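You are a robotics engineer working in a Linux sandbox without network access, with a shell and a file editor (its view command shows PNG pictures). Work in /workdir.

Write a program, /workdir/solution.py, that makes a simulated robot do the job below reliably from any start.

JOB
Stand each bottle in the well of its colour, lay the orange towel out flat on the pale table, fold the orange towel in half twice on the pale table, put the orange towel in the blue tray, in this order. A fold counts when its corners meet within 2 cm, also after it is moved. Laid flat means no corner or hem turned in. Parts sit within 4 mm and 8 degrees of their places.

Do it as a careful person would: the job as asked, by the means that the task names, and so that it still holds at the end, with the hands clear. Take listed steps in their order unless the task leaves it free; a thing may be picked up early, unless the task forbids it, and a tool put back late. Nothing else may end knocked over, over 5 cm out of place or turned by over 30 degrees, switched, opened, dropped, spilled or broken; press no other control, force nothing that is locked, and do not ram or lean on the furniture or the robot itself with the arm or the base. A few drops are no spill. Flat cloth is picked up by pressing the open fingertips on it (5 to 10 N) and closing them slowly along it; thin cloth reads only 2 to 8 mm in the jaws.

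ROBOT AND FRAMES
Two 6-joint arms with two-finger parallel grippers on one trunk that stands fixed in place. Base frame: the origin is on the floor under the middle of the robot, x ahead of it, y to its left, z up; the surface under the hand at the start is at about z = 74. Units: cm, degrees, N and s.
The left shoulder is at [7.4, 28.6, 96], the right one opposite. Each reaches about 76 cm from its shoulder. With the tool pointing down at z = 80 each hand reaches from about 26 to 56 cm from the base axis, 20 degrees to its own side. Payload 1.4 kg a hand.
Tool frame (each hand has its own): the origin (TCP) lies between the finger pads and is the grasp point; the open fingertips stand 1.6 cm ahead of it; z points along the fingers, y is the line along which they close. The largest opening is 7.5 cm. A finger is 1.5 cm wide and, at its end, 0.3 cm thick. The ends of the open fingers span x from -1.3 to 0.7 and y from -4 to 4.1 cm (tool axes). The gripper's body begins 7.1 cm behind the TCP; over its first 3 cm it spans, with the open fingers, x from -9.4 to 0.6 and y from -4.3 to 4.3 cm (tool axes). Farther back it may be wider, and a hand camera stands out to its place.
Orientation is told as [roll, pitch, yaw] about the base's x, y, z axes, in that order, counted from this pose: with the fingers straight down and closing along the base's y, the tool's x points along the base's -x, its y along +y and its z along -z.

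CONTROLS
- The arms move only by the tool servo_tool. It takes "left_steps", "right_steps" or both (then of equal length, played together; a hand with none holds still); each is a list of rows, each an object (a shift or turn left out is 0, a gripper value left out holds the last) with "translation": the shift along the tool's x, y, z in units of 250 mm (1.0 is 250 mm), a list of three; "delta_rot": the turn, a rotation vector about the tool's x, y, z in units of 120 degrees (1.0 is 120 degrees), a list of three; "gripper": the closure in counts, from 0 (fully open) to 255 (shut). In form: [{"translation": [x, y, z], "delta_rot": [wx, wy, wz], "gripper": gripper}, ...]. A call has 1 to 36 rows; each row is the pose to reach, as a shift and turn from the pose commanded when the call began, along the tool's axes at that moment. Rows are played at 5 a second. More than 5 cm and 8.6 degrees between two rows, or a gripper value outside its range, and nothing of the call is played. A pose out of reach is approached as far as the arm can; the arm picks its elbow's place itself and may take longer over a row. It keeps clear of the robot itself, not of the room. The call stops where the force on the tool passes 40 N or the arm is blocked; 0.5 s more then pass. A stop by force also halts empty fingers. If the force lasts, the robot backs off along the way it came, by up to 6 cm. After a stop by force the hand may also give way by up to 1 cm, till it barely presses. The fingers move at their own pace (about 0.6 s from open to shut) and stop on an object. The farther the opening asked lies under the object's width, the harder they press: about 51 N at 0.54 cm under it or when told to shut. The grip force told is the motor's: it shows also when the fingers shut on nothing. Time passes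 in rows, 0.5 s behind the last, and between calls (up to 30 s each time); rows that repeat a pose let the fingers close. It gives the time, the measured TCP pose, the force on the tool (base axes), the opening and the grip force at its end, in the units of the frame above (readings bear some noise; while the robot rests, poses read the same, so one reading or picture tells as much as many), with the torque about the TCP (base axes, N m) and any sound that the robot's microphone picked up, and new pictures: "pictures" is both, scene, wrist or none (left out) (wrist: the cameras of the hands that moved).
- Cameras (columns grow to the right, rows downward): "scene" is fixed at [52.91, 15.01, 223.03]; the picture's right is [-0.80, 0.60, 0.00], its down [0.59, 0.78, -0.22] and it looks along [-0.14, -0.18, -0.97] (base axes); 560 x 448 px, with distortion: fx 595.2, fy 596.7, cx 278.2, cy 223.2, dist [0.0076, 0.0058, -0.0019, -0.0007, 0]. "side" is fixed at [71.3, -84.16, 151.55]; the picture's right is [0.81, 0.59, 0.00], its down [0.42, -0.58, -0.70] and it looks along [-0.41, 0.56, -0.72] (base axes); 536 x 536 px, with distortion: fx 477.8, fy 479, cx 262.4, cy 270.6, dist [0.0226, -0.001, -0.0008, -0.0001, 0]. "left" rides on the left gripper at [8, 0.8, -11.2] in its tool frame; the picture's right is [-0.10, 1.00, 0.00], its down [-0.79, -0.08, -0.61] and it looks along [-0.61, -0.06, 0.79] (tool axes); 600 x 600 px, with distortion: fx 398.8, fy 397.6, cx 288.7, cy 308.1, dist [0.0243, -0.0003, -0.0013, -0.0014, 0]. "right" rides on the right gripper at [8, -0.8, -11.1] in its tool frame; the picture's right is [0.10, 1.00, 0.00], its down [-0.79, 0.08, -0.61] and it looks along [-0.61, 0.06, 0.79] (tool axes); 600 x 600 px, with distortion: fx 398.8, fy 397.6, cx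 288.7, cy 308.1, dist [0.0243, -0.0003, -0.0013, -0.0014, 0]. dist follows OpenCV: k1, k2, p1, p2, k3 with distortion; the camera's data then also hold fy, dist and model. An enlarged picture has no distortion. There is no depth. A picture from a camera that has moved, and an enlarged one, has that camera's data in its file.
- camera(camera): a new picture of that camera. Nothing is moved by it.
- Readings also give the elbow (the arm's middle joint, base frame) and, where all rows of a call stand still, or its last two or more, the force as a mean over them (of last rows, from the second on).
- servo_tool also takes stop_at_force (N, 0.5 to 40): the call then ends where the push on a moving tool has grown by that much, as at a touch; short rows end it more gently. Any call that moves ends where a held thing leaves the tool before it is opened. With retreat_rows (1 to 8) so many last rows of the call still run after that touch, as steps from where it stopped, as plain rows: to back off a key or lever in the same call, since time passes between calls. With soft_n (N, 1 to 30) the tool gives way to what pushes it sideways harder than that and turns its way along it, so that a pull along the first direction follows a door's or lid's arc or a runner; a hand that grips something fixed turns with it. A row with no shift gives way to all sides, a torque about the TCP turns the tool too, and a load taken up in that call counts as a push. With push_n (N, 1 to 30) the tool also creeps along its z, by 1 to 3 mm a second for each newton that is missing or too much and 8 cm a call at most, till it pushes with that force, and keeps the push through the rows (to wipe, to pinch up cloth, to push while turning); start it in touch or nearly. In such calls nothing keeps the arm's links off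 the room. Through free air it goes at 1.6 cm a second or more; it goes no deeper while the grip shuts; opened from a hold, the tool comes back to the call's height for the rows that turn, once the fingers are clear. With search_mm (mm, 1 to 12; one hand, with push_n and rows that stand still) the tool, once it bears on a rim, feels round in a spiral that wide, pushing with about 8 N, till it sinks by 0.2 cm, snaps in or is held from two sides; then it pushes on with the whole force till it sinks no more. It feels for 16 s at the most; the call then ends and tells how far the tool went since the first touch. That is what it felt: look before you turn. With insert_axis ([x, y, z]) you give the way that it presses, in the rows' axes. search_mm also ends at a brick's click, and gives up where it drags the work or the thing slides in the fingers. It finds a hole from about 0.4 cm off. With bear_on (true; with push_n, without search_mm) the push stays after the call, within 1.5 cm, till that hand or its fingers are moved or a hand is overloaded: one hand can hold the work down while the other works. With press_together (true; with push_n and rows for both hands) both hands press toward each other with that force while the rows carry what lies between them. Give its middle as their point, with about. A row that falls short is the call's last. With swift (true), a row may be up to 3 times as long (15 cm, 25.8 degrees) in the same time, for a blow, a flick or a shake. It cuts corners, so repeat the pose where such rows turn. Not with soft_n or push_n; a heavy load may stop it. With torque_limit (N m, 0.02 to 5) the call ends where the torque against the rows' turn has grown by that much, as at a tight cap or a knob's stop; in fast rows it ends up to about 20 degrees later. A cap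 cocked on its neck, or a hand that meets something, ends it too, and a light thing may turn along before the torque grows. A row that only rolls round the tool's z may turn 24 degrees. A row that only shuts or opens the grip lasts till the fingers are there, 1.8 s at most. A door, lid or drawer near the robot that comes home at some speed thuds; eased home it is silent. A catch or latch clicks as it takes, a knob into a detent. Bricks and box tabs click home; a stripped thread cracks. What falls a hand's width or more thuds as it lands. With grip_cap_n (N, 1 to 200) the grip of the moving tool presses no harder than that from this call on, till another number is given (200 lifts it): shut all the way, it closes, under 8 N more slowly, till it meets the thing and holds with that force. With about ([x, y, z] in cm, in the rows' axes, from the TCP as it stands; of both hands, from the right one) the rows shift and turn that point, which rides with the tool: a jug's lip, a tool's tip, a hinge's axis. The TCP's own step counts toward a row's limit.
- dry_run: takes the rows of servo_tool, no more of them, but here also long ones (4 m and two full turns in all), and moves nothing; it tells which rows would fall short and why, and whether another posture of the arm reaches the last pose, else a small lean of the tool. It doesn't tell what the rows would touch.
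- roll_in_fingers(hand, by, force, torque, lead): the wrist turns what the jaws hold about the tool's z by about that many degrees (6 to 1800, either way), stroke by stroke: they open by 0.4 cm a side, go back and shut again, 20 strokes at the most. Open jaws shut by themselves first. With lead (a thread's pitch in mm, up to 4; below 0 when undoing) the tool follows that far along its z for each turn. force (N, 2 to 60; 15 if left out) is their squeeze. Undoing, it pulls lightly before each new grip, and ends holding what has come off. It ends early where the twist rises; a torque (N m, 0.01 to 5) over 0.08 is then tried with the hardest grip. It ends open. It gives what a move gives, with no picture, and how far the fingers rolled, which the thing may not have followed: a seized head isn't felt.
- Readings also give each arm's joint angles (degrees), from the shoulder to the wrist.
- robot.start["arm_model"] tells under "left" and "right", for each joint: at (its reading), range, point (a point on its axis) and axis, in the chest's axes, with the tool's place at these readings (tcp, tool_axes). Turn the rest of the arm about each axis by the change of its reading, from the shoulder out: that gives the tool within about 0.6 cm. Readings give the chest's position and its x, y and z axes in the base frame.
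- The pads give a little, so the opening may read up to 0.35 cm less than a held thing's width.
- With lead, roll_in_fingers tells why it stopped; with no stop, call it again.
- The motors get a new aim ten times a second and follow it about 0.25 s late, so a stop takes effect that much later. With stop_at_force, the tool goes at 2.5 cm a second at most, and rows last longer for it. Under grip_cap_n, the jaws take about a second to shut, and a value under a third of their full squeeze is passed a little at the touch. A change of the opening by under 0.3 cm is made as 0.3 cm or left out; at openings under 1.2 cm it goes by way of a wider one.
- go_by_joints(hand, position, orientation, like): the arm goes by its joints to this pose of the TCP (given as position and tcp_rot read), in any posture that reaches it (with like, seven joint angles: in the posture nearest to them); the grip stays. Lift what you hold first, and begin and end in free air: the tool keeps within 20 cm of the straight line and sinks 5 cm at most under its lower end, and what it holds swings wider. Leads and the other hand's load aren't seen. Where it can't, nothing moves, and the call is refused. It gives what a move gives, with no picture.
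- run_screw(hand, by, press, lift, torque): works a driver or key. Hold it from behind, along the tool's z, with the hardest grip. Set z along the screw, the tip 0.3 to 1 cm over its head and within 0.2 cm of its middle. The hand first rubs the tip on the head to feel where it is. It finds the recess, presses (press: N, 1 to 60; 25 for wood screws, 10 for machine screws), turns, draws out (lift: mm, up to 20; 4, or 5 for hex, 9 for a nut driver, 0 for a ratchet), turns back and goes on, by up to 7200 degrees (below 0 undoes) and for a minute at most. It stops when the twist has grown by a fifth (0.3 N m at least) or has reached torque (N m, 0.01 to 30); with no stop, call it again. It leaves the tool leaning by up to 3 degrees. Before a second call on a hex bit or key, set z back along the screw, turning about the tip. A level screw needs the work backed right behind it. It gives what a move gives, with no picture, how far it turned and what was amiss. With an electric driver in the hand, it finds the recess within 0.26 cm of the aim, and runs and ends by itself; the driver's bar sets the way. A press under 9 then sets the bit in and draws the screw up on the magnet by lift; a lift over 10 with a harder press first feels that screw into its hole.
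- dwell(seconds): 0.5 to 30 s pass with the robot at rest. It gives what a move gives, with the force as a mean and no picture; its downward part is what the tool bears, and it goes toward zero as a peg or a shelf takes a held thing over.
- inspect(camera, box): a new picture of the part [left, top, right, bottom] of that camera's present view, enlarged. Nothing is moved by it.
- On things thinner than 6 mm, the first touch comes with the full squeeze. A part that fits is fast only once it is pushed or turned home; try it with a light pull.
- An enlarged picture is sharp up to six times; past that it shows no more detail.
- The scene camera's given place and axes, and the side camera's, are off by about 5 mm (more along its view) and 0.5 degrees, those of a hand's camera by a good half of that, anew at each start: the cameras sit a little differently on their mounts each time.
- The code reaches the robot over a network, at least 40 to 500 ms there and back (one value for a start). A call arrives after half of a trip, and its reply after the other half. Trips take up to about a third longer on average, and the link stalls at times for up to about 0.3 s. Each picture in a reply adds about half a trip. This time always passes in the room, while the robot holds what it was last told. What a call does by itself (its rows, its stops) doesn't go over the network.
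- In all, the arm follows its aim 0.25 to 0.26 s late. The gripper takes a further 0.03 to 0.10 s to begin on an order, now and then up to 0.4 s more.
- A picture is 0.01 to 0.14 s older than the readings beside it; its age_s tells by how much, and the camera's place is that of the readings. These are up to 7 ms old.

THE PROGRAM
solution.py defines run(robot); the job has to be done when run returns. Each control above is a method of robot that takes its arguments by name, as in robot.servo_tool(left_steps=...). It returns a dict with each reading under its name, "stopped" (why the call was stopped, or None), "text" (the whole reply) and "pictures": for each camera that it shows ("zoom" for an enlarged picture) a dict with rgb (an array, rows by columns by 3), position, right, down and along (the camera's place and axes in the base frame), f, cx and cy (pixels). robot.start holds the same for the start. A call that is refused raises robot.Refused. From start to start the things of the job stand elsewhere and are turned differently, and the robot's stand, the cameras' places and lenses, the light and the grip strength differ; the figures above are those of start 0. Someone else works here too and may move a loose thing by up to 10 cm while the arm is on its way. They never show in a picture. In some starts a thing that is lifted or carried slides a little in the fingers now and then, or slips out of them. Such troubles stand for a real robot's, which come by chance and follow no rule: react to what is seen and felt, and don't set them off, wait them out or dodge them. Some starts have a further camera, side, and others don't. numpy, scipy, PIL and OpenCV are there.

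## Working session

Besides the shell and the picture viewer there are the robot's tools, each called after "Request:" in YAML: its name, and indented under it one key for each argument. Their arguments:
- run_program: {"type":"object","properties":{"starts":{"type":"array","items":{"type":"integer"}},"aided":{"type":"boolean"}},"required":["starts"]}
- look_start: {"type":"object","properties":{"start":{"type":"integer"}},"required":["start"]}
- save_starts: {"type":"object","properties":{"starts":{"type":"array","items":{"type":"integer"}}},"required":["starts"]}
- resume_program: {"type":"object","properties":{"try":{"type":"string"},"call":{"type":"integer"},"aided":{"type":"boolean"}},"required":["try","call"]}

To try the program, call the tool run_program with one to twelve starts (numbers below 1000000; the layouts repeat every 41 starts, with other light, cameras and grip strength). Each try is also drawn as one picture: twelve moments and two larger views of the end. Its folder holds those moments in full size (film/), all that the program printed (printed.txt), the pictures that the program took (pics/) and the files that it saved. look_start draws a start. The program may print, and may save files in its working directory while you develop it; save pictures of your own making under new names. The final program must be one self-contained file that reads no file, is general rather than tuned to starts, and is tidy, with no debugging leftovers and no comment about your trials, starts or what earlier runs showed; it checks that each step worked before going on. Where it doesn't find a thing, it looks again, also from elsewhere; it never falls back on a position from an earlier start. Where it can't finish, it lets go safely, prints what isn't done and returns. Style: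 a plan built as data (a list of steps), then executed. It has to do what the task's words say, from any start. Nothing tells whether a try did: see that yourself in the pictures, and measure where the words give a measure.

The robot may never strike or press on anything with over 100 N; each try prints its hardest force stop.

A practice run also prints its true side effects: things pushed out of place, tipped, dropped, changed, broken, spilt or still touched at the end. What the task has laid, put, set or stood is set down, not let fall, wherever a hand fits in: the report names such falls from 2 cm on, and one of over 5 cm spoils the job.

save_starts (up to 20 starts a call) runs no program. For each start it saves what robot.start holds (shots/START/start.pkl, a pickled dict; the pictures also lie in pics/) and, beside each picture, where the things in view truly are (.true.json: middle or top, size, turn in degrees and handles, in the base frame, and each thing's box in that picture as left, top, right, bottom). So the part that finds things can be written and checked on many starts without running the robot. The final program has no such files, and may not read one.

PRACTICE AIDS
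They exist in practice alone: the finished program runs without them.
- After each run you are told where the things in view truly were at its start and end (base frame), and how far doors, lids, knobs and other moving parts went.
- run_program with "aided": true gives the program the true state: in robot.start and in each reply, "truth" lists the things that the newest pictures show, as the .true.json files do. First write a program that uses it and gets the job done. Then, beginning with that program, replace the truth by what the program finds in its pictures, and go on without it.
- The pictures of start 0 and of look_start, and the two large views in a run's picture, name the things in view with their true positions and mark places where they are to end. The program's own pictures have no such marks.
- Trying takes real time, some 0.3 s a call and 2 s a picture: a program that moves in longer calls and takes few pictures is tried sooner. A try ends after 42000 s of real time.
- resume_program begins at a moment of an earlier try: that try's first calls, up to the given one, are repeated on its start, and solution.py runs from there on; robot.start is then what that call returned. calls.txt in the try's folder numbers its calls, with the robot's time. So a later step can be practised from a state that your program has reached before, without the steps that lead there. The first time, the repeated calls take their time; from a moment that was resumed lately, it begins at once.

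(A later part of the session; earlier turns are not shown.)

```bash
cd /workdir && cat src/p8_towel.py | sed -n 1,400p
```

```text
# ---------------------------------------------------------------- laying the towel flat

WORK_AREA = Grid((17, -62), (70, 16), 4)
HIGH_REACH = 73.8
TRAY_RIM = np.vstack(np.linspace(*(np.roll(rectangle(*TRAY_SIZE[:2]), k, 0) for k in (0, 1)), 16)[1:-1])


def see_tray(rig, view):
    return find_tray(view, behind_arms(rig, view.table_points()))


def survey_towel(rig, room):
    """With the arms out of the way, find the tray and the towel's outline, and check the bottles."""
    raise_hands(rig, room.obstacles())
    clear_view(rig, np.vstack([*WORK_AREA.points(), placed(room.holder.pose, WELLS + 5 * UP)]),
               room.obstacles())
    whole, hidden = rig.look(TABLE.corners()), partial(behind_arms, rig)
    if not all(shows_seated(whole, room, colour) for colour in filter(room.seated, COLOURS)):
        dbg("RESURVEY")  #dbg
        room.bottles = {}
        survey_bench(rig, room)
    with contextlib.suppress(Trouble):
        room.tray = first_found(partial(see_tray, rig), [whole], views_from_elsewhere(rig, room))
    rough = first_found(partial(find_towel, hidden=hidden), [whole], views_from_elsewhere(rig, room))
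    view = view_of(rig, room, np.vstack([rough.points[::8] + way for way in circle(3, count=8)]))
    room.towel = find_towel(view, hidden, room.layers * LAYER)
    room.top = find_top(view, room.towel, room.layers * LAYER)
    if room.under is not None:
        measure_fold(room)
    dbg_towel(room)  #dbg


def plan_lane(obstacles):
    """The room beside the flat towel where it fits best, and the frame of its near edge there."""
    x, y, facing = combinations((23, 25, 27), np.arange(-24, 3, 0.5), range(-16, 17, 4))
    x += abs(facing) / 5
    hems = at_height(combinations(np.linspace(-3, 48, 35), TOWEL_WIDTH * np.r_[-0.5, 0.5]).T, 0)
    points = at_height(np.c_[x, y], BOARD_Z)[:, None] + hems @ turn_by(-facing[:, None] * UP)
    gap = np.min([box_distance(box, at_height(points, box.pose.p[2])).min(1) for box in obstacles], 0)
    best = np.argmin(np.maximum(6 - gap, 0) ** 2 + 99 * (gap < -0.4) + ((x - 23) / 2) ** 2
                     + ((y + 5) / 8) ** 2 + (facing / 8) ** 2)
    return gap[best], frame([x[best], y[best], TABLE_Z], facing[best])


def plan_tray_way(room, goal):
    """The cost and the frames that take the tray to a goal, round the towel and over little new ground."""
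    share = np.linspace(0, 1, 13)
    bow_x, bow_y, lag = combinations(range(-15, 16, 3), range(-15, 16, 3), (-1, 0, 1))
    bulge, (first, last) = share * (1 - share), (bearing(pose.R[:, 0]) for pose in (room.tray, goal))
    ways = Pose(room.tray.p + np.outer(share, goal.p - room.tray.p)
                + 4 * bulge[:, None] * at_height(np.c_[bow_x, bow_y], 0)[:, None],
                turn_by((first + (last - first) * (share + np.outer(lag, bulge)))[..., None] * UP))
    rims = ways.p[..., None, :] + TRAY_RIM @ np.swapaxes(ways.R, -1, -2)
    sheet, obstacles = fit_sheet(room.towel), room.obstacles(but=["tray"])
    if room.in_tray() < 0.4:
        obstacles.append(slab(sheet.pose, np.r_[sheet.sides[[1, 0]], 3]))
    gap = np.min([box_distance(box, at_height(rims, box.pose.p[2])).min(-1) for box in obstacles], 0)
    nearest, rightmost = np.moveaxis(rims.min(2), -1, 0)[:2]
    cost = (2 * np.maximum(2.5 - gap, 0) ** 2 + np.maximum(14 - nearest, 0) ** 2 / 2
            + np.maximum(rightmost[0, [0, -1]].min() - rightmost, 0) ** 2 / 6).max(1)
    cost += (bow_x ** 2 + bow_y ** 2) / 300 + lag ** 2 / 4
    k = cost.argmin(); dbg("tray way", cost[k], bow_x[k], bow_y[k], lag[k], "gap", gap[k].min(), "near", nearest[k].min(), "right", rightmost[k].min() - rightmost[0, [0, -1]].min())  #dbg
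    return cost.min(), chosen(ways, cost.argmin())


def move_tray(rig, room, goal):
    """Grip a long wall of the tray, and slide the tray to its goal, or as far as the wrist can turn."""
    hand, tray, obstacles = "right", room.tray, room.obstacles(but=["tray"])
    frames = plan_tray_way(room, goal)[1]
    along, side, yaw, lean = combinations(range(-10, 11, 5), (1, -1), (0, 180), range(-24, 25, 8))
    grips = tip_pose(at_height(np.c_[along, side * (TRAY_SIZE[1] / 2 - 0.15)], 1.7), attitude(yaw, lean))
    ways = joined(frames, chosen(grips, np.s_[:, None]))
    cloth = norm((ways.p[:, :1] - room.towel.points)[..., :2]).min(1)
    cost = np.maximum.accumulate(sum(awkwardness(rig, hand, poses, obstacles, 5.0)
                                     for poses in (ways, aloft(ways))), 1)
    cost += ((lean / 15) ** 2 + (along / 10) ** 2 + np.maximum(5 - cloth, 0) ** 2)[:, None]
    cost += np.r_[[np.inf] * 5, np.arange(14, 7, -1), 0]
    best, last = np.unravel_index(cost.argmin(), cost.shape)
    dbg("tray grip", cost.min(), along[best], side[best], yaw[best], lean[best], float(last))  #dbg
    if np.isinf(cost.min()):
        raise Trouble("the tray's wall is out of reach")
    start, *way = (chosen(ways, (best, k)) for k in range(last + 1))
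    hover(rig, {hand: start}, room.obstacles(), 5.0)
    with contextlib.suppress(Trouble):
        room.tray = see_tray(rig, rig.look(TABLE.corners()))
    if not tray_is_at(room, tray, 2):
        raise Trouble("the tray is not where it was")
    room.tray_home = room.tray_home or tray
    rig.go(hand, start, stop_at_force=15)
    rig.set_jaws([hand], 0.0, rest=2)
    dbg("tray held", rig.arms[hand].opening, rig.arms[hand].pose.p - start.p)  #dbg
    stopped = pursue(rig, {hand: [shifted(pose, 0.2 * UP) for pose in way]}, speed=9, loaded=True)
    rig.set_jaws([hand], 3.4, rest=1, loaded=True)
    rig.move({hand: [shifted(rig.arms[hand].aim, 4 * UP)]})
    survey_towel(rig, room)
    dbg("tray moved", stopped, room.tray.p - goal.p, bearing(room.tray.R[:, 0]) - bearing(goal.R[:, 0]))  #dbg


def tray_is_at(room, place, tolerance):
    return norm(placed(room.tray, TRAY) - placed(place, TRAY)).max() < tolerance


def tray_aside(room, by):
    """The tray's frame if it stands so much to the right of where it was found."""
    home = room.tray_home or room.tray
    return shifted(home, -by * home.R[:, 1])


def spare_room(room, tray):
    """The room beside the flat towel if the tray stands there."""
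    return plan_lane(room.obstacles(but=["tray"]) + [slab(tray, TRAY_SIZE, 0.5)])[0]


def has_room(room):
    return spare_room(room, room.tray) > 3.6


def make_room(rig, room):
    """Move the tray as far aside from its own place as the towel needs, over bare table only."""
    need = next((by for by in (0, 3, 4.5, 6, 7.5, 9) if spare_room(room, tray_aside(room, by)) > 4.3), 10)
    beyond = np.arange(3.0, need + 3.5)
    rows = placed(tray_aside(room, TRAY_SIZE[1] / 2), at_height(combinations(-beyond, range(-17, 18))[::-1].T, 0))
    view = view_of(rig, room, rows)
    free = wooden(view) | coloured(view, "pale blue")
    taken = (sample(free, view.pixel(rows)) < 0.5) & view.shows(rows, 2) & ~behind_arms(rig, rows)
    dbg("make room", need, taken.reshape(len(beyond), -1).mean(1))  #dbg
    by = np.min(beyond[taken.reshape(len(beyond), -1).mean(1) > 0.15] - 1.5, initial=need)
    move_tray(rig, room, tray_aside(room, by))


def confirm_towel(rig, room, hand, point):
    """Make sure, by the camera of a hovering hand, that the towel still lies as it did at this point."""
    view, loop = rig.hand_view(hand), room.towel.points
    inward = unit(np.cross(UP, np.roll(loop, -8, 0) - np.roll(loop, 8, 0)))
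    near = norm((loop - point)[:, :2]) < 9
    bare = wooden(view) & (tint(view)[..., 0] < 0.24)
    cloth = coloured(view, "orange") & (view.rgb[..., 0] > 110)
    for depth, wrong in ((2.5, bare), (-2.5, cloth)):
        probes = np.array([at_height(loop + depth * inward, z)[near] for z in (TABLE_Z, point[2])])
        seen = view.shows(probes).all(0)
        dbg("confirm", hand, depth, seen.sum(), np.sum(sample(wrong, view.pixel(probes)).min(0) > 0.5))  #dbg
        if np.sum(sample(wrong, view.pixel(probes)).min(0) > 0.5) > 0.3 * seen.sum() + 3:
            raise Trouble("the towel is not where it was")


def take_corners(rig, room, corners, pinches, then, freedom):
    """Pinch up all layers at two corners of the towel; gives the hands' poses, and the points that they pinned.

    After a miss, the jaws are tilted otherwise, and in the end less is asked of their reading.
    """
    tilt, thickness = (0, 3, 6, -3)[room.misses % 4], 0.3 * (room.layers - 1) / (1 + room.misses // 2)
    pinches = {hand: pinch._replace(tilt=pinch.tilt + tilt) for hand, pinch in pinches.items()}
    cost, poses = plan_pinches(rig, pinches, room.obstacles(), freedom, then, play=3.3 * freedom)
    dbg("take corners", cost, {h: (yaw_of(p.R).round(), p.R[:, 2]) for h, p in poses.items()})  #dbg
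    room.misses += 1
    if np.isinf(cost):
        raise Trouble("the towel's corners are out of reach")
    hover(rig, poses, room.obstacles(), pinches["left"].opening)
    for hand, corner in zip(HANDS, corners):
        confirm_towel(rig, room, hand, at_height(corner, pinches[hand].anchor[2] + 0.8))
    pinned = pinch_cloth(rig, pinches, poses, room.obstacles(), EMPTY_JAWS + thickness)
    room.misses = 0
    dbg_hold(rig)  #dbg
    return poses, pinned


def corner_pairs(outline):
    """Pairs of a left and a right corner, the likeliest ends of a near, short edge first."""
    pairs = []
    for left, right in itertools.permutations(find_corners(outline), 2):
        line, apart = edge_between(left.point, right.point), norm(left.point - right.point)
        facing = abs(bearing(line.R[:, 0]))
        if facing < 100 and 9 < apart < 36:
            cloth = local(line, outline.points)[:, 0]
            doubt = (np.sqrt(min(left.flaw, 16)) + np.sqrt(min(right.flaw, 16))
                     + max(facing - 30, 0) / 10 + line.p[0] / 4 + min(-cloth.min(), cloth.max()) / 3
                     + abs(apart - TOWEL_WIDTH) / (4 if apart < TOWEL_WIDTH else 2))
            pairs.append((doubt, left, right))
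    return [pair[1:] for pair in sorted(pairs, key=itemgetter(0))]


def open_edge(outline):
    """The left and right end of a short edge that lies open toward the robot, if there is one."""
    if area_within(outline.points) < 0.5 * TOWEL_LENGTH * TOWEL_WIDTH:
        return None
    for left, right in corner_pairs(outline):
        facing = bearing(left.point - right.point) - 90
        if (abs(norm(left.point - right.point) - TOWEL_WIDTH + 0.8) < 1.8 and abs(facing) < 45
                and all(corner.flaw < 6 and abs(wrapped(bearing(corner.inward) - facing + 45 * side)) < 20
                        for corner, side in ((left, 1), (right, -1)))):
            return left.point, right.point
    return None


def tip_pinches(room, tip):
    """Pinches at a tip of the towel, and beside it in case it lies against something.

    With both fingertips on a folded towel, a pinch takes the top layer alone and so undoes the folds.
    """
    outline, depth, jaws = (room.top, 7.0, (5.4, 3.0)) if room.layers > 1 else (room.towel, 4.3, (6.2, 8.0))
    depth, height = depth + 0.5 * (room.misses % 3), 0.8 + room.layers * LAYER
    for steps in (0, 10, -10, 20, -20):
        loop = np.roll(outline.points, -norm(outline.points - tip).argmin() - steps, 0)
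        inward = unit(np.cross(UP, loop[10] - loop[-10]))
        yield Pinch(loop[0] + depth * inward + height * UP, bearing(inward), *jaws)


def take_tip(rig, room, lane, hands, tips):
    """Pinch up the first of these tips that is in reach; gives the hand and its yaw to the cloth."""
    for tip, hand in itertools.product(tips, hands):
        later = Pose(placed(lane, [15, 12 * HANDS[hand], 10]), lane.R @ turn("z", -18 * HANDS[hand]))
        for pinch in tip_pinches(room, tip):
            then = {hand: joined(later, inverted(frame(pinch.anchor, pinch.inward)))}
            # Only one way round leaves the wrist the turn that it needs to hang the towel up.
            cost, poses = plan_pinches(rig, {hand: pinch}, room.obstacles(), 12, then, [90 * HANDS[hand]])
            dbg("tip", hand, pinch.anchor, round(pinch.inward), cost)  #dbg
            if np.isfinite(cost):
                hover(rig, poses, room.obstacles(), pinch.opening)
                room.misses += 1
                pinch_cloth(rig, {hand: pinch}, poses, room.obstacles())
                room.tries["unfolding"] += int(room.gap < np.inf)
                room.misses, room.layers, room.laid, room.gap = 0, 1, None, np.inf
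                return hand, yaw_to_cloth(pinch, poses[hand])
    raise Trouble("no tip of the towel is in reach")


def tips_near(outline, spot, spread):
    """The outline's tips, those first that are likeliest the corner which is looked for at a spot."""
    return [corner.point for corner in sorted(find_corners(outline), key=lambda corner: (
        norm(corner.point - spot) / spread + np.sqrt(min(corner.flaw, 25))))]


# The yaw of a hand to cloth that it caught from below, and that so leaves it on its camera's side.
CAUGHT = 180
HANG_HEIGHT = 67.0
# How long the towel hangs from a hand that holds it doubled, near a corner, and right at one.
HALF_DIAGONAL, ROUGH_DIAGONAL, TRUE_DIAGONAL = 37.0, 43.5, 47.5
# The places (back, down) from which a hand comes to catch the hanging towel's end.
CATCHING = [(9, 2.5), (6, 2.5), (3, 2.5), (-0.3, 2.5), (-0.3, 0)]


def hang(rig, room, lane, hand, yaw):
    """Let the towel hang from one hand alone, high over the lane."""
    other = opposite(hand)
    if rig.arms[other].opening < 3:
        rig.set_jaws([other], FULL_OPENING, rest=2)
    raise_hands(rig, room.obstacles(), [other])
    make_way(rig, other, room.obstacles() + [hanging_room(rig, hand)])
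    over = partial(station, {hand: yaw}, Pose(lane.p * [1, 0.55, 1], lane.R), 15)
    halfway = (rig.arms[hand].tip[2] - TABLE_Z + HANG_HEIGHT) / 2
    carry(rig, [over(halfway, 0, -110, 60, 45), over(HANG_HEIGHT, 0, -180, 40, 90)], room.obstacles(), speed=18)


def hanging_room(rig, hand):
    return Box(frame(rig.arms[hand].tip - 28 * UP, 0), 16 * UP, 9.0)


def level_poses(rig, hand, point, obstacles, places, lean, roll, dislike):
    """Nearly level poses that face a point from these places (back, down).

    dislike gives the cost of the bearing that they face.
    """
    yaw, more, twist = combinations(range(-140, 141, 10), (-20, -13, -6, 0, 6), (-30, -15, 0, 15, 30))
    R = attitude(yaw, lean + more) @ turn_by(np.outer(roll + twist, UP))
    poses = [Pose(point - back * heading(yaw) - down * UP, R) for back, down in places]
    motion = norm(inverse(hand, poses[0]) - inverse(hand, rig.arms[hand].aim))
    obstacles, other = obstacles + [PLATE_BERTH, ball(shoulder(hand), 8.5)], rig.arms[opposite(hand)].aim
    cost = dislike(yaw) + (more / 12) ** 2 + (twist / 25) ** 2 + (motion / 150) ** 2 + np.max(
        [awkwardness(rig, hand, pose, obstacles, FULL_OPENING, other) for pose in poses], axis=0)
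    k = cost.argmin(); dbg("level pose", hand, point, yaw[k], lean + more[k], roll + twist[k], cost[k])  #dbg
    if np.isinf(cost.min()):
        raise Trouble("the hanging towel's end is out of reach")
    return [chosen(pose, cost.argmin()) for pose in poses]


def find_lowest(rig, room, hand):
    """The lowest point of the hanging towel, as a hand's camera sees it from two sides at its level."""
    top, obstacles = rig.arms[opposite(hand)].tip, room.obstacles()
    lowest, sights, barred = top - 49 * UP, [], []

    def tried_already(yaw):
        return sum((np.maximum(45 - abs(wrapped(yaw - bearing(way))), 0) / 12) ** 2
                   for way in barred + [ray for _, ray in sights[-1:]])

    for _ in range(6):
        pose, = level_poses(rig, hand, lowest, obstacles, [(15, -4)], 72, 0, tried_already)
        try:
            approach(rig, {hand: pose}, obstacles + [hanging_room(rig, opposite(hand))],
                     opening=FULL_OPENING, rest=1)
        except Trouble:
            dbg("BARRED", sys.exc_info()[1])  #dbg
            barred.append(pose.R[:, 2])
            continue
        sight = sight_lowest(rig.hand_view(hand))
        if not sight:
            lowest = top + 0.75 * (lowest - top)
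        elif abs(sight[1][2]) > 0.22:
            lowest = lowest + 0.7 * (crossing([sight], lowest)[0] - lowest)
        else:
            sights = sights[-1:] + [sight]
            lowest, miss = crossing(sights, lowest)
            dbg("lowest", lowest - top, miss, sight[1]); dbg("     ", *_true_towel())  #dbg
            if sights[0][1] @ sight[1] < 0.95 and miss < 1.3 and norm((lowest - top)[:2]) < 16:
                return lowest
        lowest = top + np.clip(lowest - top, [-10, -10, -55], [10, 10, -22])
    raise Trouble("the hanging towel's end cannot be made out")


def catch_lowest(rig, room, hand):
    """Take the lowest point of the hanging towel, which is always a corner.

    The hand comes from its own side, so that the towel does not wind round its arm later, and
    with its camera up, so that its slanting fingers reach no cloth higher up.
    """
    top, obstacles = rig.arms[opposite(hand)].tip, room.obstacles()
    for attempt in range(3):
        goal = find_lowest(rig, room, hand) + (1.9 + 0.7 * attempt) * UP
        start, *way = level_poses(rig, hand, goal, obstacles, CATCHING, 80, 180,
                                  lambda yaw: heading(yaw) @ (goal - top) / 4 + 3 * (HANDS[hand] * yaw > -45))
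        approach(rig, {hand: start}, obstacles + [hanging_room(rig, opposite(hand))])
        rig.go(hand, *way, speed=14)
        if PICS: rig.hand_view(hand)  #dbg
        rig.set_jaws([hand], 0.0)
        for _ in range(3):
            rig.call("dwell", seconds=0.8)
            if rig.arms[hand].opening < 1:
                break
        if PICS: rig.hand_view(hand); dbg("caught", hand_span(rig), rig.arms[hand].opening, *_true_towel())  #dbg
        if hand in holding(rig):
            return
        rig.go(hand, start, opening=FULL_OPENING)
    raise Trouble(f"the {hand} hand missed the hanging towel's end")


def tip_over(rig, room, lane, yaws, high):
    """Turn the towel that hangs from the high hand end over end, with the other hand at its foot."""
    length = 0.92 * hand_span(rig)
    span = max(0.54 * length, 19)
    top, drop = HANG_HEIGHT - 5, np.sqrt(max(length ** 2 - span ** 2, 0))
    first, last = (station(yaws, shifted(lane, HANDS[hand] * (6 - span / 2) * lane.R[:, 1]), 15,
                           paired(hand, top, top - drop), span, paired(hand, -140, -60), 60,
                           paired(hand, 70, 30)) for hand in (high, opposite(high)))
    level = station(yaws, lane, 13, top - drop / 2, max(length, span), -90, 60, 30)
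    if PICS: carry(rig, [first, level], room.obstacles(), speed=18); dbg_side(rig, 32)  #dbg
    if PICS: return carry(rig, [last], room.obstacles(), speed=18)  #dbg
    carry(rig, [first, level, last], room.obstacles(), speed=18)


# Speed, rest and places (ahead, height) that lay a hanging towel away from the robot. Its free end
# has to touch down slowly and at a flat angle, or the hem gets tucked under.
LAYING_AWAY = [(12, 4, [(1.5, 45.5)]), (6, 0, [(3, 44.5), (18, 37.5)]), (15, 0, [(26, 28), (33, 17), (37, 5)])]


def take_next_tip(rig, room, lane, hands, spot):
    """Let the first of these hands go, and pinch up the tip of the towel that lies near a spot."""
    let_go(rig, {hands[0]: lane.R[:, 0]}, room.obstacles())
    clear_view(rig, spot + circle(12), room.obstacles(), hands)
    room.towel = room.top = find_towel(rig.look_around(spot, 26), partial(behind_arms, rig))
    dbg_side(rig)  #dbg
    tips = [tip for tip in tips_near(room.towel, spot, 2.5) if norm(tip - spot) < 15]
    return take_tip(rig, room, lane, hands, tips[:2])


def trail_corner(rig, room, lane, hand):
    """Trail a caught corner out and pinch it from the table, so that the towel hangs open from it."""
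    hang(rig, room, lane, hand, CAUGHT)
    carry(rig, [station({hand: CAUGHT}, lane, ahead, height, 12, -150, 60, lean) for ahead, height, lean
                in ((9, 42, 45), (8, 19, 40), (19, 12, 35), (30, 3, 25))], room.obstacles(), speed=17)
    spot = at_height(rig.arms[hand].tip, TABLE_Z) + 2 * lane.R[:, 0]
    return take_next_tip(rig, room, lane, [hand, opposite(hand)], spot)


def exchange_corner(rig, room, lane, yaws, hand):
    """Lay a hand's end of the diagonal away, and take the corner beside the other end; gives its yaw."""
    pair = partial(paired, hand)
    for speed, rest, places in LAYING_AWAY:
        carry(rig, [station(yaws, lane, pair(ahead, 9), pair(height + 1, 9), 24, pair(-130, -50), 60, pair(45, 0))
                    for ahead, height in places], room.obstacles(), speed=speed, rest=rest)
    return take_next_tip(rig, room, lane, [hand], placed(lane, [8, 12 * HANDS[hand], 0]))[1]


def stretch(rig, room, lane, yaws):
    """Lift the towel and draw it taut between the hands; gives the span for that."""
    over, slack = partial(station, yaws, lane, 12), max(0.85 * hand_span(rig), 17)
    carry(rig, [over(24, slack, -SPLAY, 60), over(42, slack, -10, 60)], room.obstacles())
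    carry(rig, [over(42, 52, -35, 60)], room.obstacles(), stop_at_force=7)
    dbg("span", slack, hand_span(rig) - 0.7)  #dbg
    dbg_side(rig, 32)  #dbg
    return hand_span(rig) - 0.7


def take_short_edge(rig, room, lane):
    """Go from corner to corner of the crumpled towel, up to a short edge; gives the yaws and span.

    The hand that came second leads the next time, since its side of the towel hangs out best.
    """
    spot = placed(lane, [5, 12 * HANDS[room.lead], 0])
    tips, folded = tips_near(room.towel, spot, 9) + list(room.towel.points[::30]), room.layers > 1
    if folded:
        tips = tips_near(room.top, placed(fit_sheet(room.towel).pose, [11, 14, 0]), 9) + list(room.top.points[::30])
```

```bash
cd /workdir && cat src/p8_towel.py | sed -n 401,720p
```

```text
    high, yaw = take_tip(rig, room, lane, [room.lead, opposite(room.lead)], tips)
    for _ in range(5):
        low = room.lead = opposite(high)
        dbg_cap()  #dbg
        yaws = {high: yaw, low: CAUGHT}
        hang(rig, room, lane, high, yaw)
        catch_lowest(rig, room, low)
        length = hand_span(rig)
        dbg("LENGTH", length)  #dbg
        tip_over(rig, room, lane, yaws, high)
        if length < ROUGH_DIAGONAL:
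            room.layers = 2 if folded and length < HALF_DIAGONAL else 1
            high, yaw = trail_corner(rig, room, lane, low)
            continue
        yaws[low] = exchange_corner(rig, room, lane, yaws, low)
        span = stretch(rig, room, lane, yaws)
        if 20.5 < span < 31.5:
            return yaws, span
        if length < TRUE_DIAGONAL:
            high, yaw = low, yaws[low]
    raise Trouble("no short edge of the towel came to hand")


def shake_out(rig, room, lane, yaws, span):
    """Lay the hanging towel away from the robot, so that its free end lies open."""
    for speed, rest, places in LAYING_AWAY:
        carry(rig, [station(yaws, lane, *place, span, 0, 60) for place in places], room.obstacles(),
              speed=speed, rest=rest)
    let_go(rig, dict.fromkeys(yaws, -lane.R[:, 0]), room.obstacles())


def hand_span(rig):
    return norm(rig.arms["left"].tip - rig.arms["right"].tip)


def lift_edge(rig, room, lane, corners):
    """Lift the towel by the corners of its near edge; gives the hands' yaws, and their span when taut."""
    line, pinches, then = edge_between(*corners), {}, {}
    for (hand, side), corner in zip(HANDS.items(), corners):
        anchor = corner + line.R @ [3.5, -2.7 * side, LAYER]
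        pinches[hand] = Pinch(anchor, bearing(line.R[:, 0]) - side * SPLAY, 5.8, 1.5)
        end = Pose(placed(lane, local(line, anchor) + 3 * UP), lane.R)
        then[hand] = joined(end, inverted(Pose(anchor, line.R)))
    poses, _ = take_corners(rig, room, corners, pinches, then, 6)
    yaws = {hand: yaw_to_cloth(pinches[hand], poses[hand]) for hand in HANDS}
    span = TOWEL_WIDTH + 0.8 - norm(corners[0] - corners[1]) + hand_span(rig)
    carry(rig, [station(yaws, line, 4, 9, span, -SPLAY, 30), station(yaws, line, 8, 28, span, -SPLAY / 2, 45)],
          room.obstacles(), speed=16)
    return yaws, span


def draw_out(rig, room, lane, yaws, span):
    """Set the hanging towel's free end down far away, and draw the rest back to the robot."""
    over, obstacles = partial(station, yaws, lane), room.obstacles()
    reach = next(ahead for ahead in np.arange(52, 0, -0.5) if all(
        norm((placed(lane, [ahead, side * span / 2, 0]) - shoulder(hand))[:2]) < HIGH_REACH
        for hand, side in HANDS.items()))
    carry(rig, [over(26, 47, span, 0, 60), over(reach, 45.5, span, 0, 60)], obstacles, speed=16, rest=4)
    carry(rig, [over(reach - back, height, span, 0, 60) for back, height in ((0, 43.3), (3, 41.3), (7, 38.5))],
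          obstacles, speed=6)
    carry(rig, [over(reach - 19, 27, span, -10, 45), over(max(reach - 30, 14), 16, span, -20, 30),
                over(9.3, 7, span, -SPLAY, 20), over(3.4, 1.6, span, -SPLAY, 15)],
          obstacles + [PLATE_BERTH._replace(rounding=3.8)], speed=11)
    dbg_hold(rig)  #dbg
    let_go(rig, {hand: -lane.R @ heading(-side * SPLAY) for hand, side in HANDS.items()},
           obstacles, (0.7, 1.8))


def flatten_towel(rig, room):
    """Hanging free opens one end of the towel, so it is laid out one way and then the other."""
    lane, edge = plan_lane(room.obstacles())[1], room.layers == 1 and open_edge(room.towel)
    room.tries["edge"] += 1
    if edge and room.tries["edge"] == 2:
        slide_towel(rig, room, edge_between(*edge), 6, [(5, 11), (5, 9)])
        return
    if edge and room.tries["edge"] < 5:
        yaws, span = lift_edge(rig, room, lane, edge)
        lay_out = draw_out if room.laid is shake_out else shake_out
    else:
        yaws, span = take_short_edge(rig, room, lane)
        lay_out = shake_out
    room.laid, room.tries["edge"] = lay_out, 0
    lay_out(rig, room, lane, yaws, span)
    dbg("LAID", lay_out.__name__)  #dbg
    survey_towel(rig, room)


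def lies_flat(room):
    sharp = [corner for corner in find_corners(room.towel) if corner.flaw < 8]
    return (len(sharp) == 4 and has_size(room, WHOLE_WIDTH, WHOLE_LENGTH, 1.5)
            and area_within(room.top.points) > 0.98 * area_within(room.towel.points))


# ---------------------------------------------------------------- folding and putting away

# Both folds go across the towel's length. A fold across the first one would leave the inner layers
# too long by the way round its crease, and so push their corners apart.
WHOLE_WIDTH, WHOLE_LENGTH = (27.8, 31.6), (43.5, 46.2)
HALF_LENGTH, QUARTER_LENGTH = (20.0, 23.8), (8.8, 13.4)
FOLD_TOLERANCE = 2.0

# A fold lifts so many layers, with pinches (depth, opening, tilt) that are set in from the sides.
# The hands rise to the places (ahead, height) of lift, then follow arc to where the far edge is,
# and end short of it and to its left. They draw the edge between them taut by so much.
Fold = namedtuple("Fold", "layers pinch inset lift arc short aside taut")
FIRST_FOLD = Fold(1, (4.2, 6.2, 3.0), 2.7, [(0, 9), (-3.5, 20)],
                  [(-18, 16), (-9, 13.5), (-3, 6.5)], (0.3, 0.5), -0.05, 0.5)
SECOND_FOLD = Fold(2, (4.4, 6.7, 8.0), 2.7, [(1.5, 5), (4, 7)],
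                   [(-6.5, 8), (-3.5, 6.5), (-1.5, 4.3)], (0.5, 0.4), 0.2, 0.3)
SHARES = np.linspace(0, 1, 7)


def plan_slide(rig, obstacles, frames, twist, spots):
    """The cost and the hands' ways for sliding the towel through frames by two spots on it."""
    yaw, lean, later = combinations(range(-180, 180, 15), *[range(-36, 37, 12)] * 2)[..., None]
    R = attitude(yaw + SHARES * twist, lean + SHARES * (later - lean))
    ways = {hand: tip_pose(frames.p + frames.R @ spot, R) for hand, spot in zip(HANDS, spots)}
    return best_pair(ways, {
        hand: (np.hypot(lean, later)[:, 0] / 30) ** 2
        + awkwardness(rig, hand, way, obstacles, 6.0).max(1)
        + awkwardness(rig, hand, aloft(chosen(way, np.s_[:, 0])), obstacles, 6.0)
        for hand, way in ways.items()})


def slide_towel(rig, room, now, place, holds):
    """Press open fingers on the towel at one of these holds (ahead, aside), and slide it into the lane.

    If need be, it is turned only a part of the way.
    """
    obstacles, plans, height = room.obstacles(), [], max(room.layers, 2) * LAYER
    lane = plan_lane(obstacles)[1]
    path = np.outer(np.minimum(2 * SHARES, 1), placed(lane, [place, 0, 0]) - now.p)
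    for part, (ahead, aside) in itertools.product((1, 0.5), holds):
        twist = part * wrapped(bearing(lane.R[:, 0]) - bearing(now.R[:, 0]))
        frames = Pose(now.p + path, turn("z", SHARES * twist) @ now.R)
        plans.append(plan_slide(rig, obstacles, frames, twist, [[ahead, aside, height], [ahead, -aside, height]]))
        dbg("slide", ahead, aside, twist, plans[-1][0], {h: (yaw_of(w.R)[[0, -1]], w.R[[0, -1], 2, 0]) for h, w in plans[-1][1].items()})  #dbg
        if plans[-1][0] < 4:
            break
    cost, ways = min(plans, key=itemgetter(0))
    if np.isinf(cost):
        raise Trouble("the towel cannot be slid from where it lies")
    hover(rig, {hand: chosen(way, 0) for hand, way in ways.items()}, obstacles, 6.0)
    rig.travel({hand: [chosen(way, 0)] for hand, way in ways.items()}, speed=8, loaded=True)
    rig.travel({hand: [chosen(way, k) for k in (0, 0, 0, *range(len(way.p)))]
                for hand, way in ways.items()}, speed=5, push_n=2)
    rig.move({hand: [shifted(arm.aim, 2.5 * UP)] for hand, arm in rig.arms.items()})
    survey_towel(rig, room)


def edge_pinches(fold, corners):
    """The pinches at the towel's near corners, and the motion that takes each to the fold's end."""
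    near, (depth, opening, tilt), pinches, then = edge_between(*corners[:2]), fold.pinch, {}, {}
    for (hand, side), corner in zip(HANDS.items(), corners):
        anchor = corner + near.R @ [depth, -side * fold.inset, fold.layers * LAYER]
        pinches[hand] = Pinch(anchor, bearing(near.R[:, 0]), opening, tilt)
        end = Pose(anchor + near.R @ [8 + 13 / fold.layers, 0, 2], near.R @ turn("y", -10 - 10 * side))
        then[hand] = joined(end, inverted(Pose(anchor, near.R)))
    return pinches, then


def taut_line(rig, poses, pinned, taut):
    """The line between two pinches, and a maker of stations at places (ahead, rise) over any line.

    The hands turn about the line between them only, or the cloth would go slack and ruck up.
    """
    held = edge_between(*(arm.tip for arm in rig.arms.values()))
    span = norm((pinned["left"] - pinned["right"])[:2]) + taut
    return held, lambda line, places: [
        ({hand: Pose(placed(line, [ahead, side * span / 2, rise]), line.R @ held.R.T @ poses[hand].R)
          for hand, side in HANDS.items()}, 5) for ahead, rise in places]


def fold_over(rig, room, fold):
    """Lay the towel's near edge on its far one."""
    sheet, obstacles, height = fit_sheet(room.towel), room.obstacles(), fold.layers * LAYER
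    near, (pinches, then) = edge_between(*sheet.corners[:2]), edge_pinches(fold, sheet.corners)
    poses, pinned = take_corners(rig, room, sheet.corners, pinches, then, 1.5)
    dbg("layers", [a.opening for a in rig.arms.values()], [(pinned[h] - c) @ near.R for h, c in zip(HANDS, sheet.corners)])  #dbg
    held, arc = taut_line(rig, poses, pinned, fold.taut)
    carry(rig, arc(held, fold.lift), obstacles, 0.03, speed=12)
    view = rig.look(placed(near, rectangle(30, 38) + [26 / fold.layers, 0, 0]))
    far = find_far_edge(find_towel(view, partial(behind_arms, rig), height), near, sheet.sides[2] + 0.3)
    dbg("far edge", far.p, local(edge_between(*sheet.corners[[3, 2]]), far.p), bearing(far.R[:, 0]) - bearing(sheet.corners[3] - sheet.corners[2]) + 90)  #dbg
    dbg_side(rig, 18)  #dbg
    end = edge_between(*(
        placed(far, (pinned[hand] - corner) @ near.R * [-1, 1, 0] + [-short, side * sheet.sides[0] / 2 + fold.aside, 0])
        for (hand, side), corner, short in zip(HANDS.items(), sheet.corners, fold.short)))
    carry(rig, arc(end, fold.arc), obstacles, 0.03, speed=10)
    carry(rig, arc(end, [(0, 0.8 + 2 * height)]), obstacles, 0.03, speed=5)
    dbg_hold(rig, True)  #dbg
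    room.layers = 2 * fold.layers
    room.under = placed(far, np.outer([1, -1], [0, sheet.sides[2] / 2 + 0.15, 0]))
    let_go(rig, dict.fromkeys(HANDS, far.R[:, 0]), obstacles, (2.2, 3.3))
    survey_towel(rig, room)


def measure_fold(room):
    """Tell from a fresh fold's top layer, and from the far corners that it covered, how well they meet."""
    pose = fit_sheet(room.towel).pose
    top, widest = corner_reach(room.top.points, pose), corner_reach(room.towel.points, pose, 2.6)
    under, room.under = np.minimum(corner_reach(room.under, pose), widest), None
    covered = room.stack[:room.layers // 2]
    room.stack = np.r_[covered - covered.max(0), [(top - under)[:2] - [-0.2, 0.15]]]
    room.gap = norm(room.stack[:, None] - room.stack).max()
    dbg("MEASURED", room.layers // 2, *(room.stack[1:] - room.stack[0]).reshape(-1, 2), room.gap)  #dbg


def corners_meet(room):
    """Whether the last fold measured well, and no layer has slid out since.

    Each time that the towel had to be unfolded again, a little more is let pass.
    """
    pose, limit = fit_sheet(room.towel).pose, FOLD_TOLERANCE + 0.1 * (room.tries["unfolding"] - 2)
    bared = norm(corner_reach(room.towel.points, pose, 2.6) - corner_reach(room.top.points, pose))
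    return room.gap < limit and bared.max() < limit + 0.4


def lies_in_reach(rig, room, fold):
    """Whether the towel lies well for a fold; with each attempt, less is asked."""
    pinches, then = edge_pinches(fold, fit_sheet(room.towel).corners)
    room.tries[fold.layers] += 1
    dbg("in reach", fold.layers, plan_pinches(rig, pinches, room.obstacles(), 1.5, then, play=5)[0])  #dbg
    return plan_pinches(rig, pinches, room.obstacles(), 1.5, then, play=5)[0] < 12 * room.tries[fold.layers]


def fold_towel(fold, rig, room):
    """Fold the towel, or first slide it to where the hands have the room for that."""
    if lies_in_reach(rig, room, fold):
        fold_over(rig, room, fold)
    else:
        slide_towel(rig, room, fit_sheet(room.towel).pose, 23, [(ahead / fold.layers, 10) for ahead in (10, 7, 4)])


def has_size(room, across, ahead, ragged=2.4):
    """Whether the towel is a neat rectangle whose sides are within these bounds."""
    sheet = fit_sheet(room.towel)
    least, most = np.transpose(2 * [across, ahead])
    return sheet.ragged < ragged and np.all((least < sheet.sides) & (sheet.sides < most))


def is_halved(room):
    return has_size(room, WHOLE_WIDTH, HALF_LENGTH) and corners_meet(room)


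def is_quartered(room):
    """Whether the towel is folded twice, and does not lie over the tray's rim."""
    return ((has_size(room, WHOLE_WIDTH, QUARTER_LENGTH) or has_size(room, QUARTER_LENGTH, WHOLE_WIDTH))
            and corners_meet(room) and not 0.1 < room.in_tray() < 0.97)


def is_stowed(room):
    return room.in_tray() > 0.5 and is_quartered(room)


def before_towel(room, nearer, aside):
    """The tray's frame if it stands alongside the folded towel, between that and the robot."""
    near = edge_between(*fit_sheet(room.towel).corners[:2])
    return frame(placed(near, [-nearer, aside, 0]), bearing(near.R[:, 0]) - 90)


def over_tray(tray):
    return Pose(tray.p, tray.R @ turn("z", 90))


def end_pinches(room, tray):
    """The folded towel's ends, the pinches there, and the motion that takes each into the tray."""
    sheet = fit_sheet(room.towel)
    ends = [edge_between(*sheet.corners[pair]) for pair in ([3, 0], [1, 2])]
    pinches = {hand: Pinch(placed(end, [5.6, 0, 3.3 * LAYER]), bearing(end.R[:, 0]), 7.4, 15)
               for hand, end in zip(HANDS, ends)}
    then = joined(shifted(over_tray(tray), 4 * UP), inverted(sheet.pose))
    return [end.p for end in ends], pinches, dict.fromkeys(HANDS, then)


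def cost_of_putting(rig, room, tray, margin):
    """How awkward it is to take the folded towel's ends if the tray stands there, give or take a margin."""
    _, pinches, then = end_pinches(room, tray)
    obstacles = room.obstacles(but=["tray"]) + [slab(tray, TRAY_SIZE + [2 * margin, 2 * margin, 0], 0.5, 0.8)]
    return plan_pinches(rig, pinches, obstacles, 2, then, play=6.6)[0]


def tray_is_near(rig, room):
    return (is_quartered(room) and tray_is_at(room, before_towel(room, 16, -2), 9)
            and cost_of_putting(rig, room, room.tray, 0) < 14 * (1 + room.tries["ends"]))


def fetch_tray(rig, room):
    """Bring the tray to where both hands reach it, or first slide the towel to where that can be done."""
    goals = [before_towel(room, *place) for place in ((15, -2), (17.5, -2), (15.5, -6))]
    costs = [plan_tray_way(room, goal)[0] + cost_of_putting(rig, room, goal, 0.8) for goal in goals]
    room.tries["ends"] += 1
    dbg("fetch", np.array(costs))  #dbg
    if min(costs) < 14 * room.tries["ends"]:
        move_tray(rig, room, goals[np.argmin(costs)])
    elif not has_room(room):
        make_room(rig, room)
    else:
        slide_towel(rig, room, fit_sheet(room.towel).pose, 25 + 2 * (room.tries["ends"] % 3), [(0, 11), (-2, 9)])


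def put_in_tray(rig, room):
    """Carry the folded towel by all the layers of both ends; those of a loose end would slide apart."""
    ends, pinches, then = end_pinches(room, room.tray)
    poses, pinned = take_corners(rig, room, ends, pinches, then, 2)
    dbg("layers", [a.opening for a in rig.arms.values()], [a.tip - pinned[h] for h, a in rig.arms.items()])  #dbg
    held, arc = taut_line(rig, poses, pinned, 0.3)
    obstacles = room.obstacles(but=["tray"]) + tray_walls(room.tray)
    line = over_tray(room.tray)
    carry(rig, arc(held, [(-1, 9), (-5, 10)]) + arc(line, [(6, 10)]), obstacles, 0.3, speed=9)
    dbg_hold(rig, True)  #dbg
    carry(rig, arc(line, [(3.5, 6), (1.5, 3.2), (1, 2.6)]), obstacles, 0.3, speed=6)
    dbg_side(rig, 18)  #dbg
    let_go(rig, {hand: side * line.R[:, 1] for hand, side in HANDS.items()}, obstacles)
    survey_towel(rig, room)
    dbg("IN TRAY", room.in_tray(), local(room.tray, room.towel.points).min(0), local(room.tray, room.towel.points).max(0))  #dbg
```

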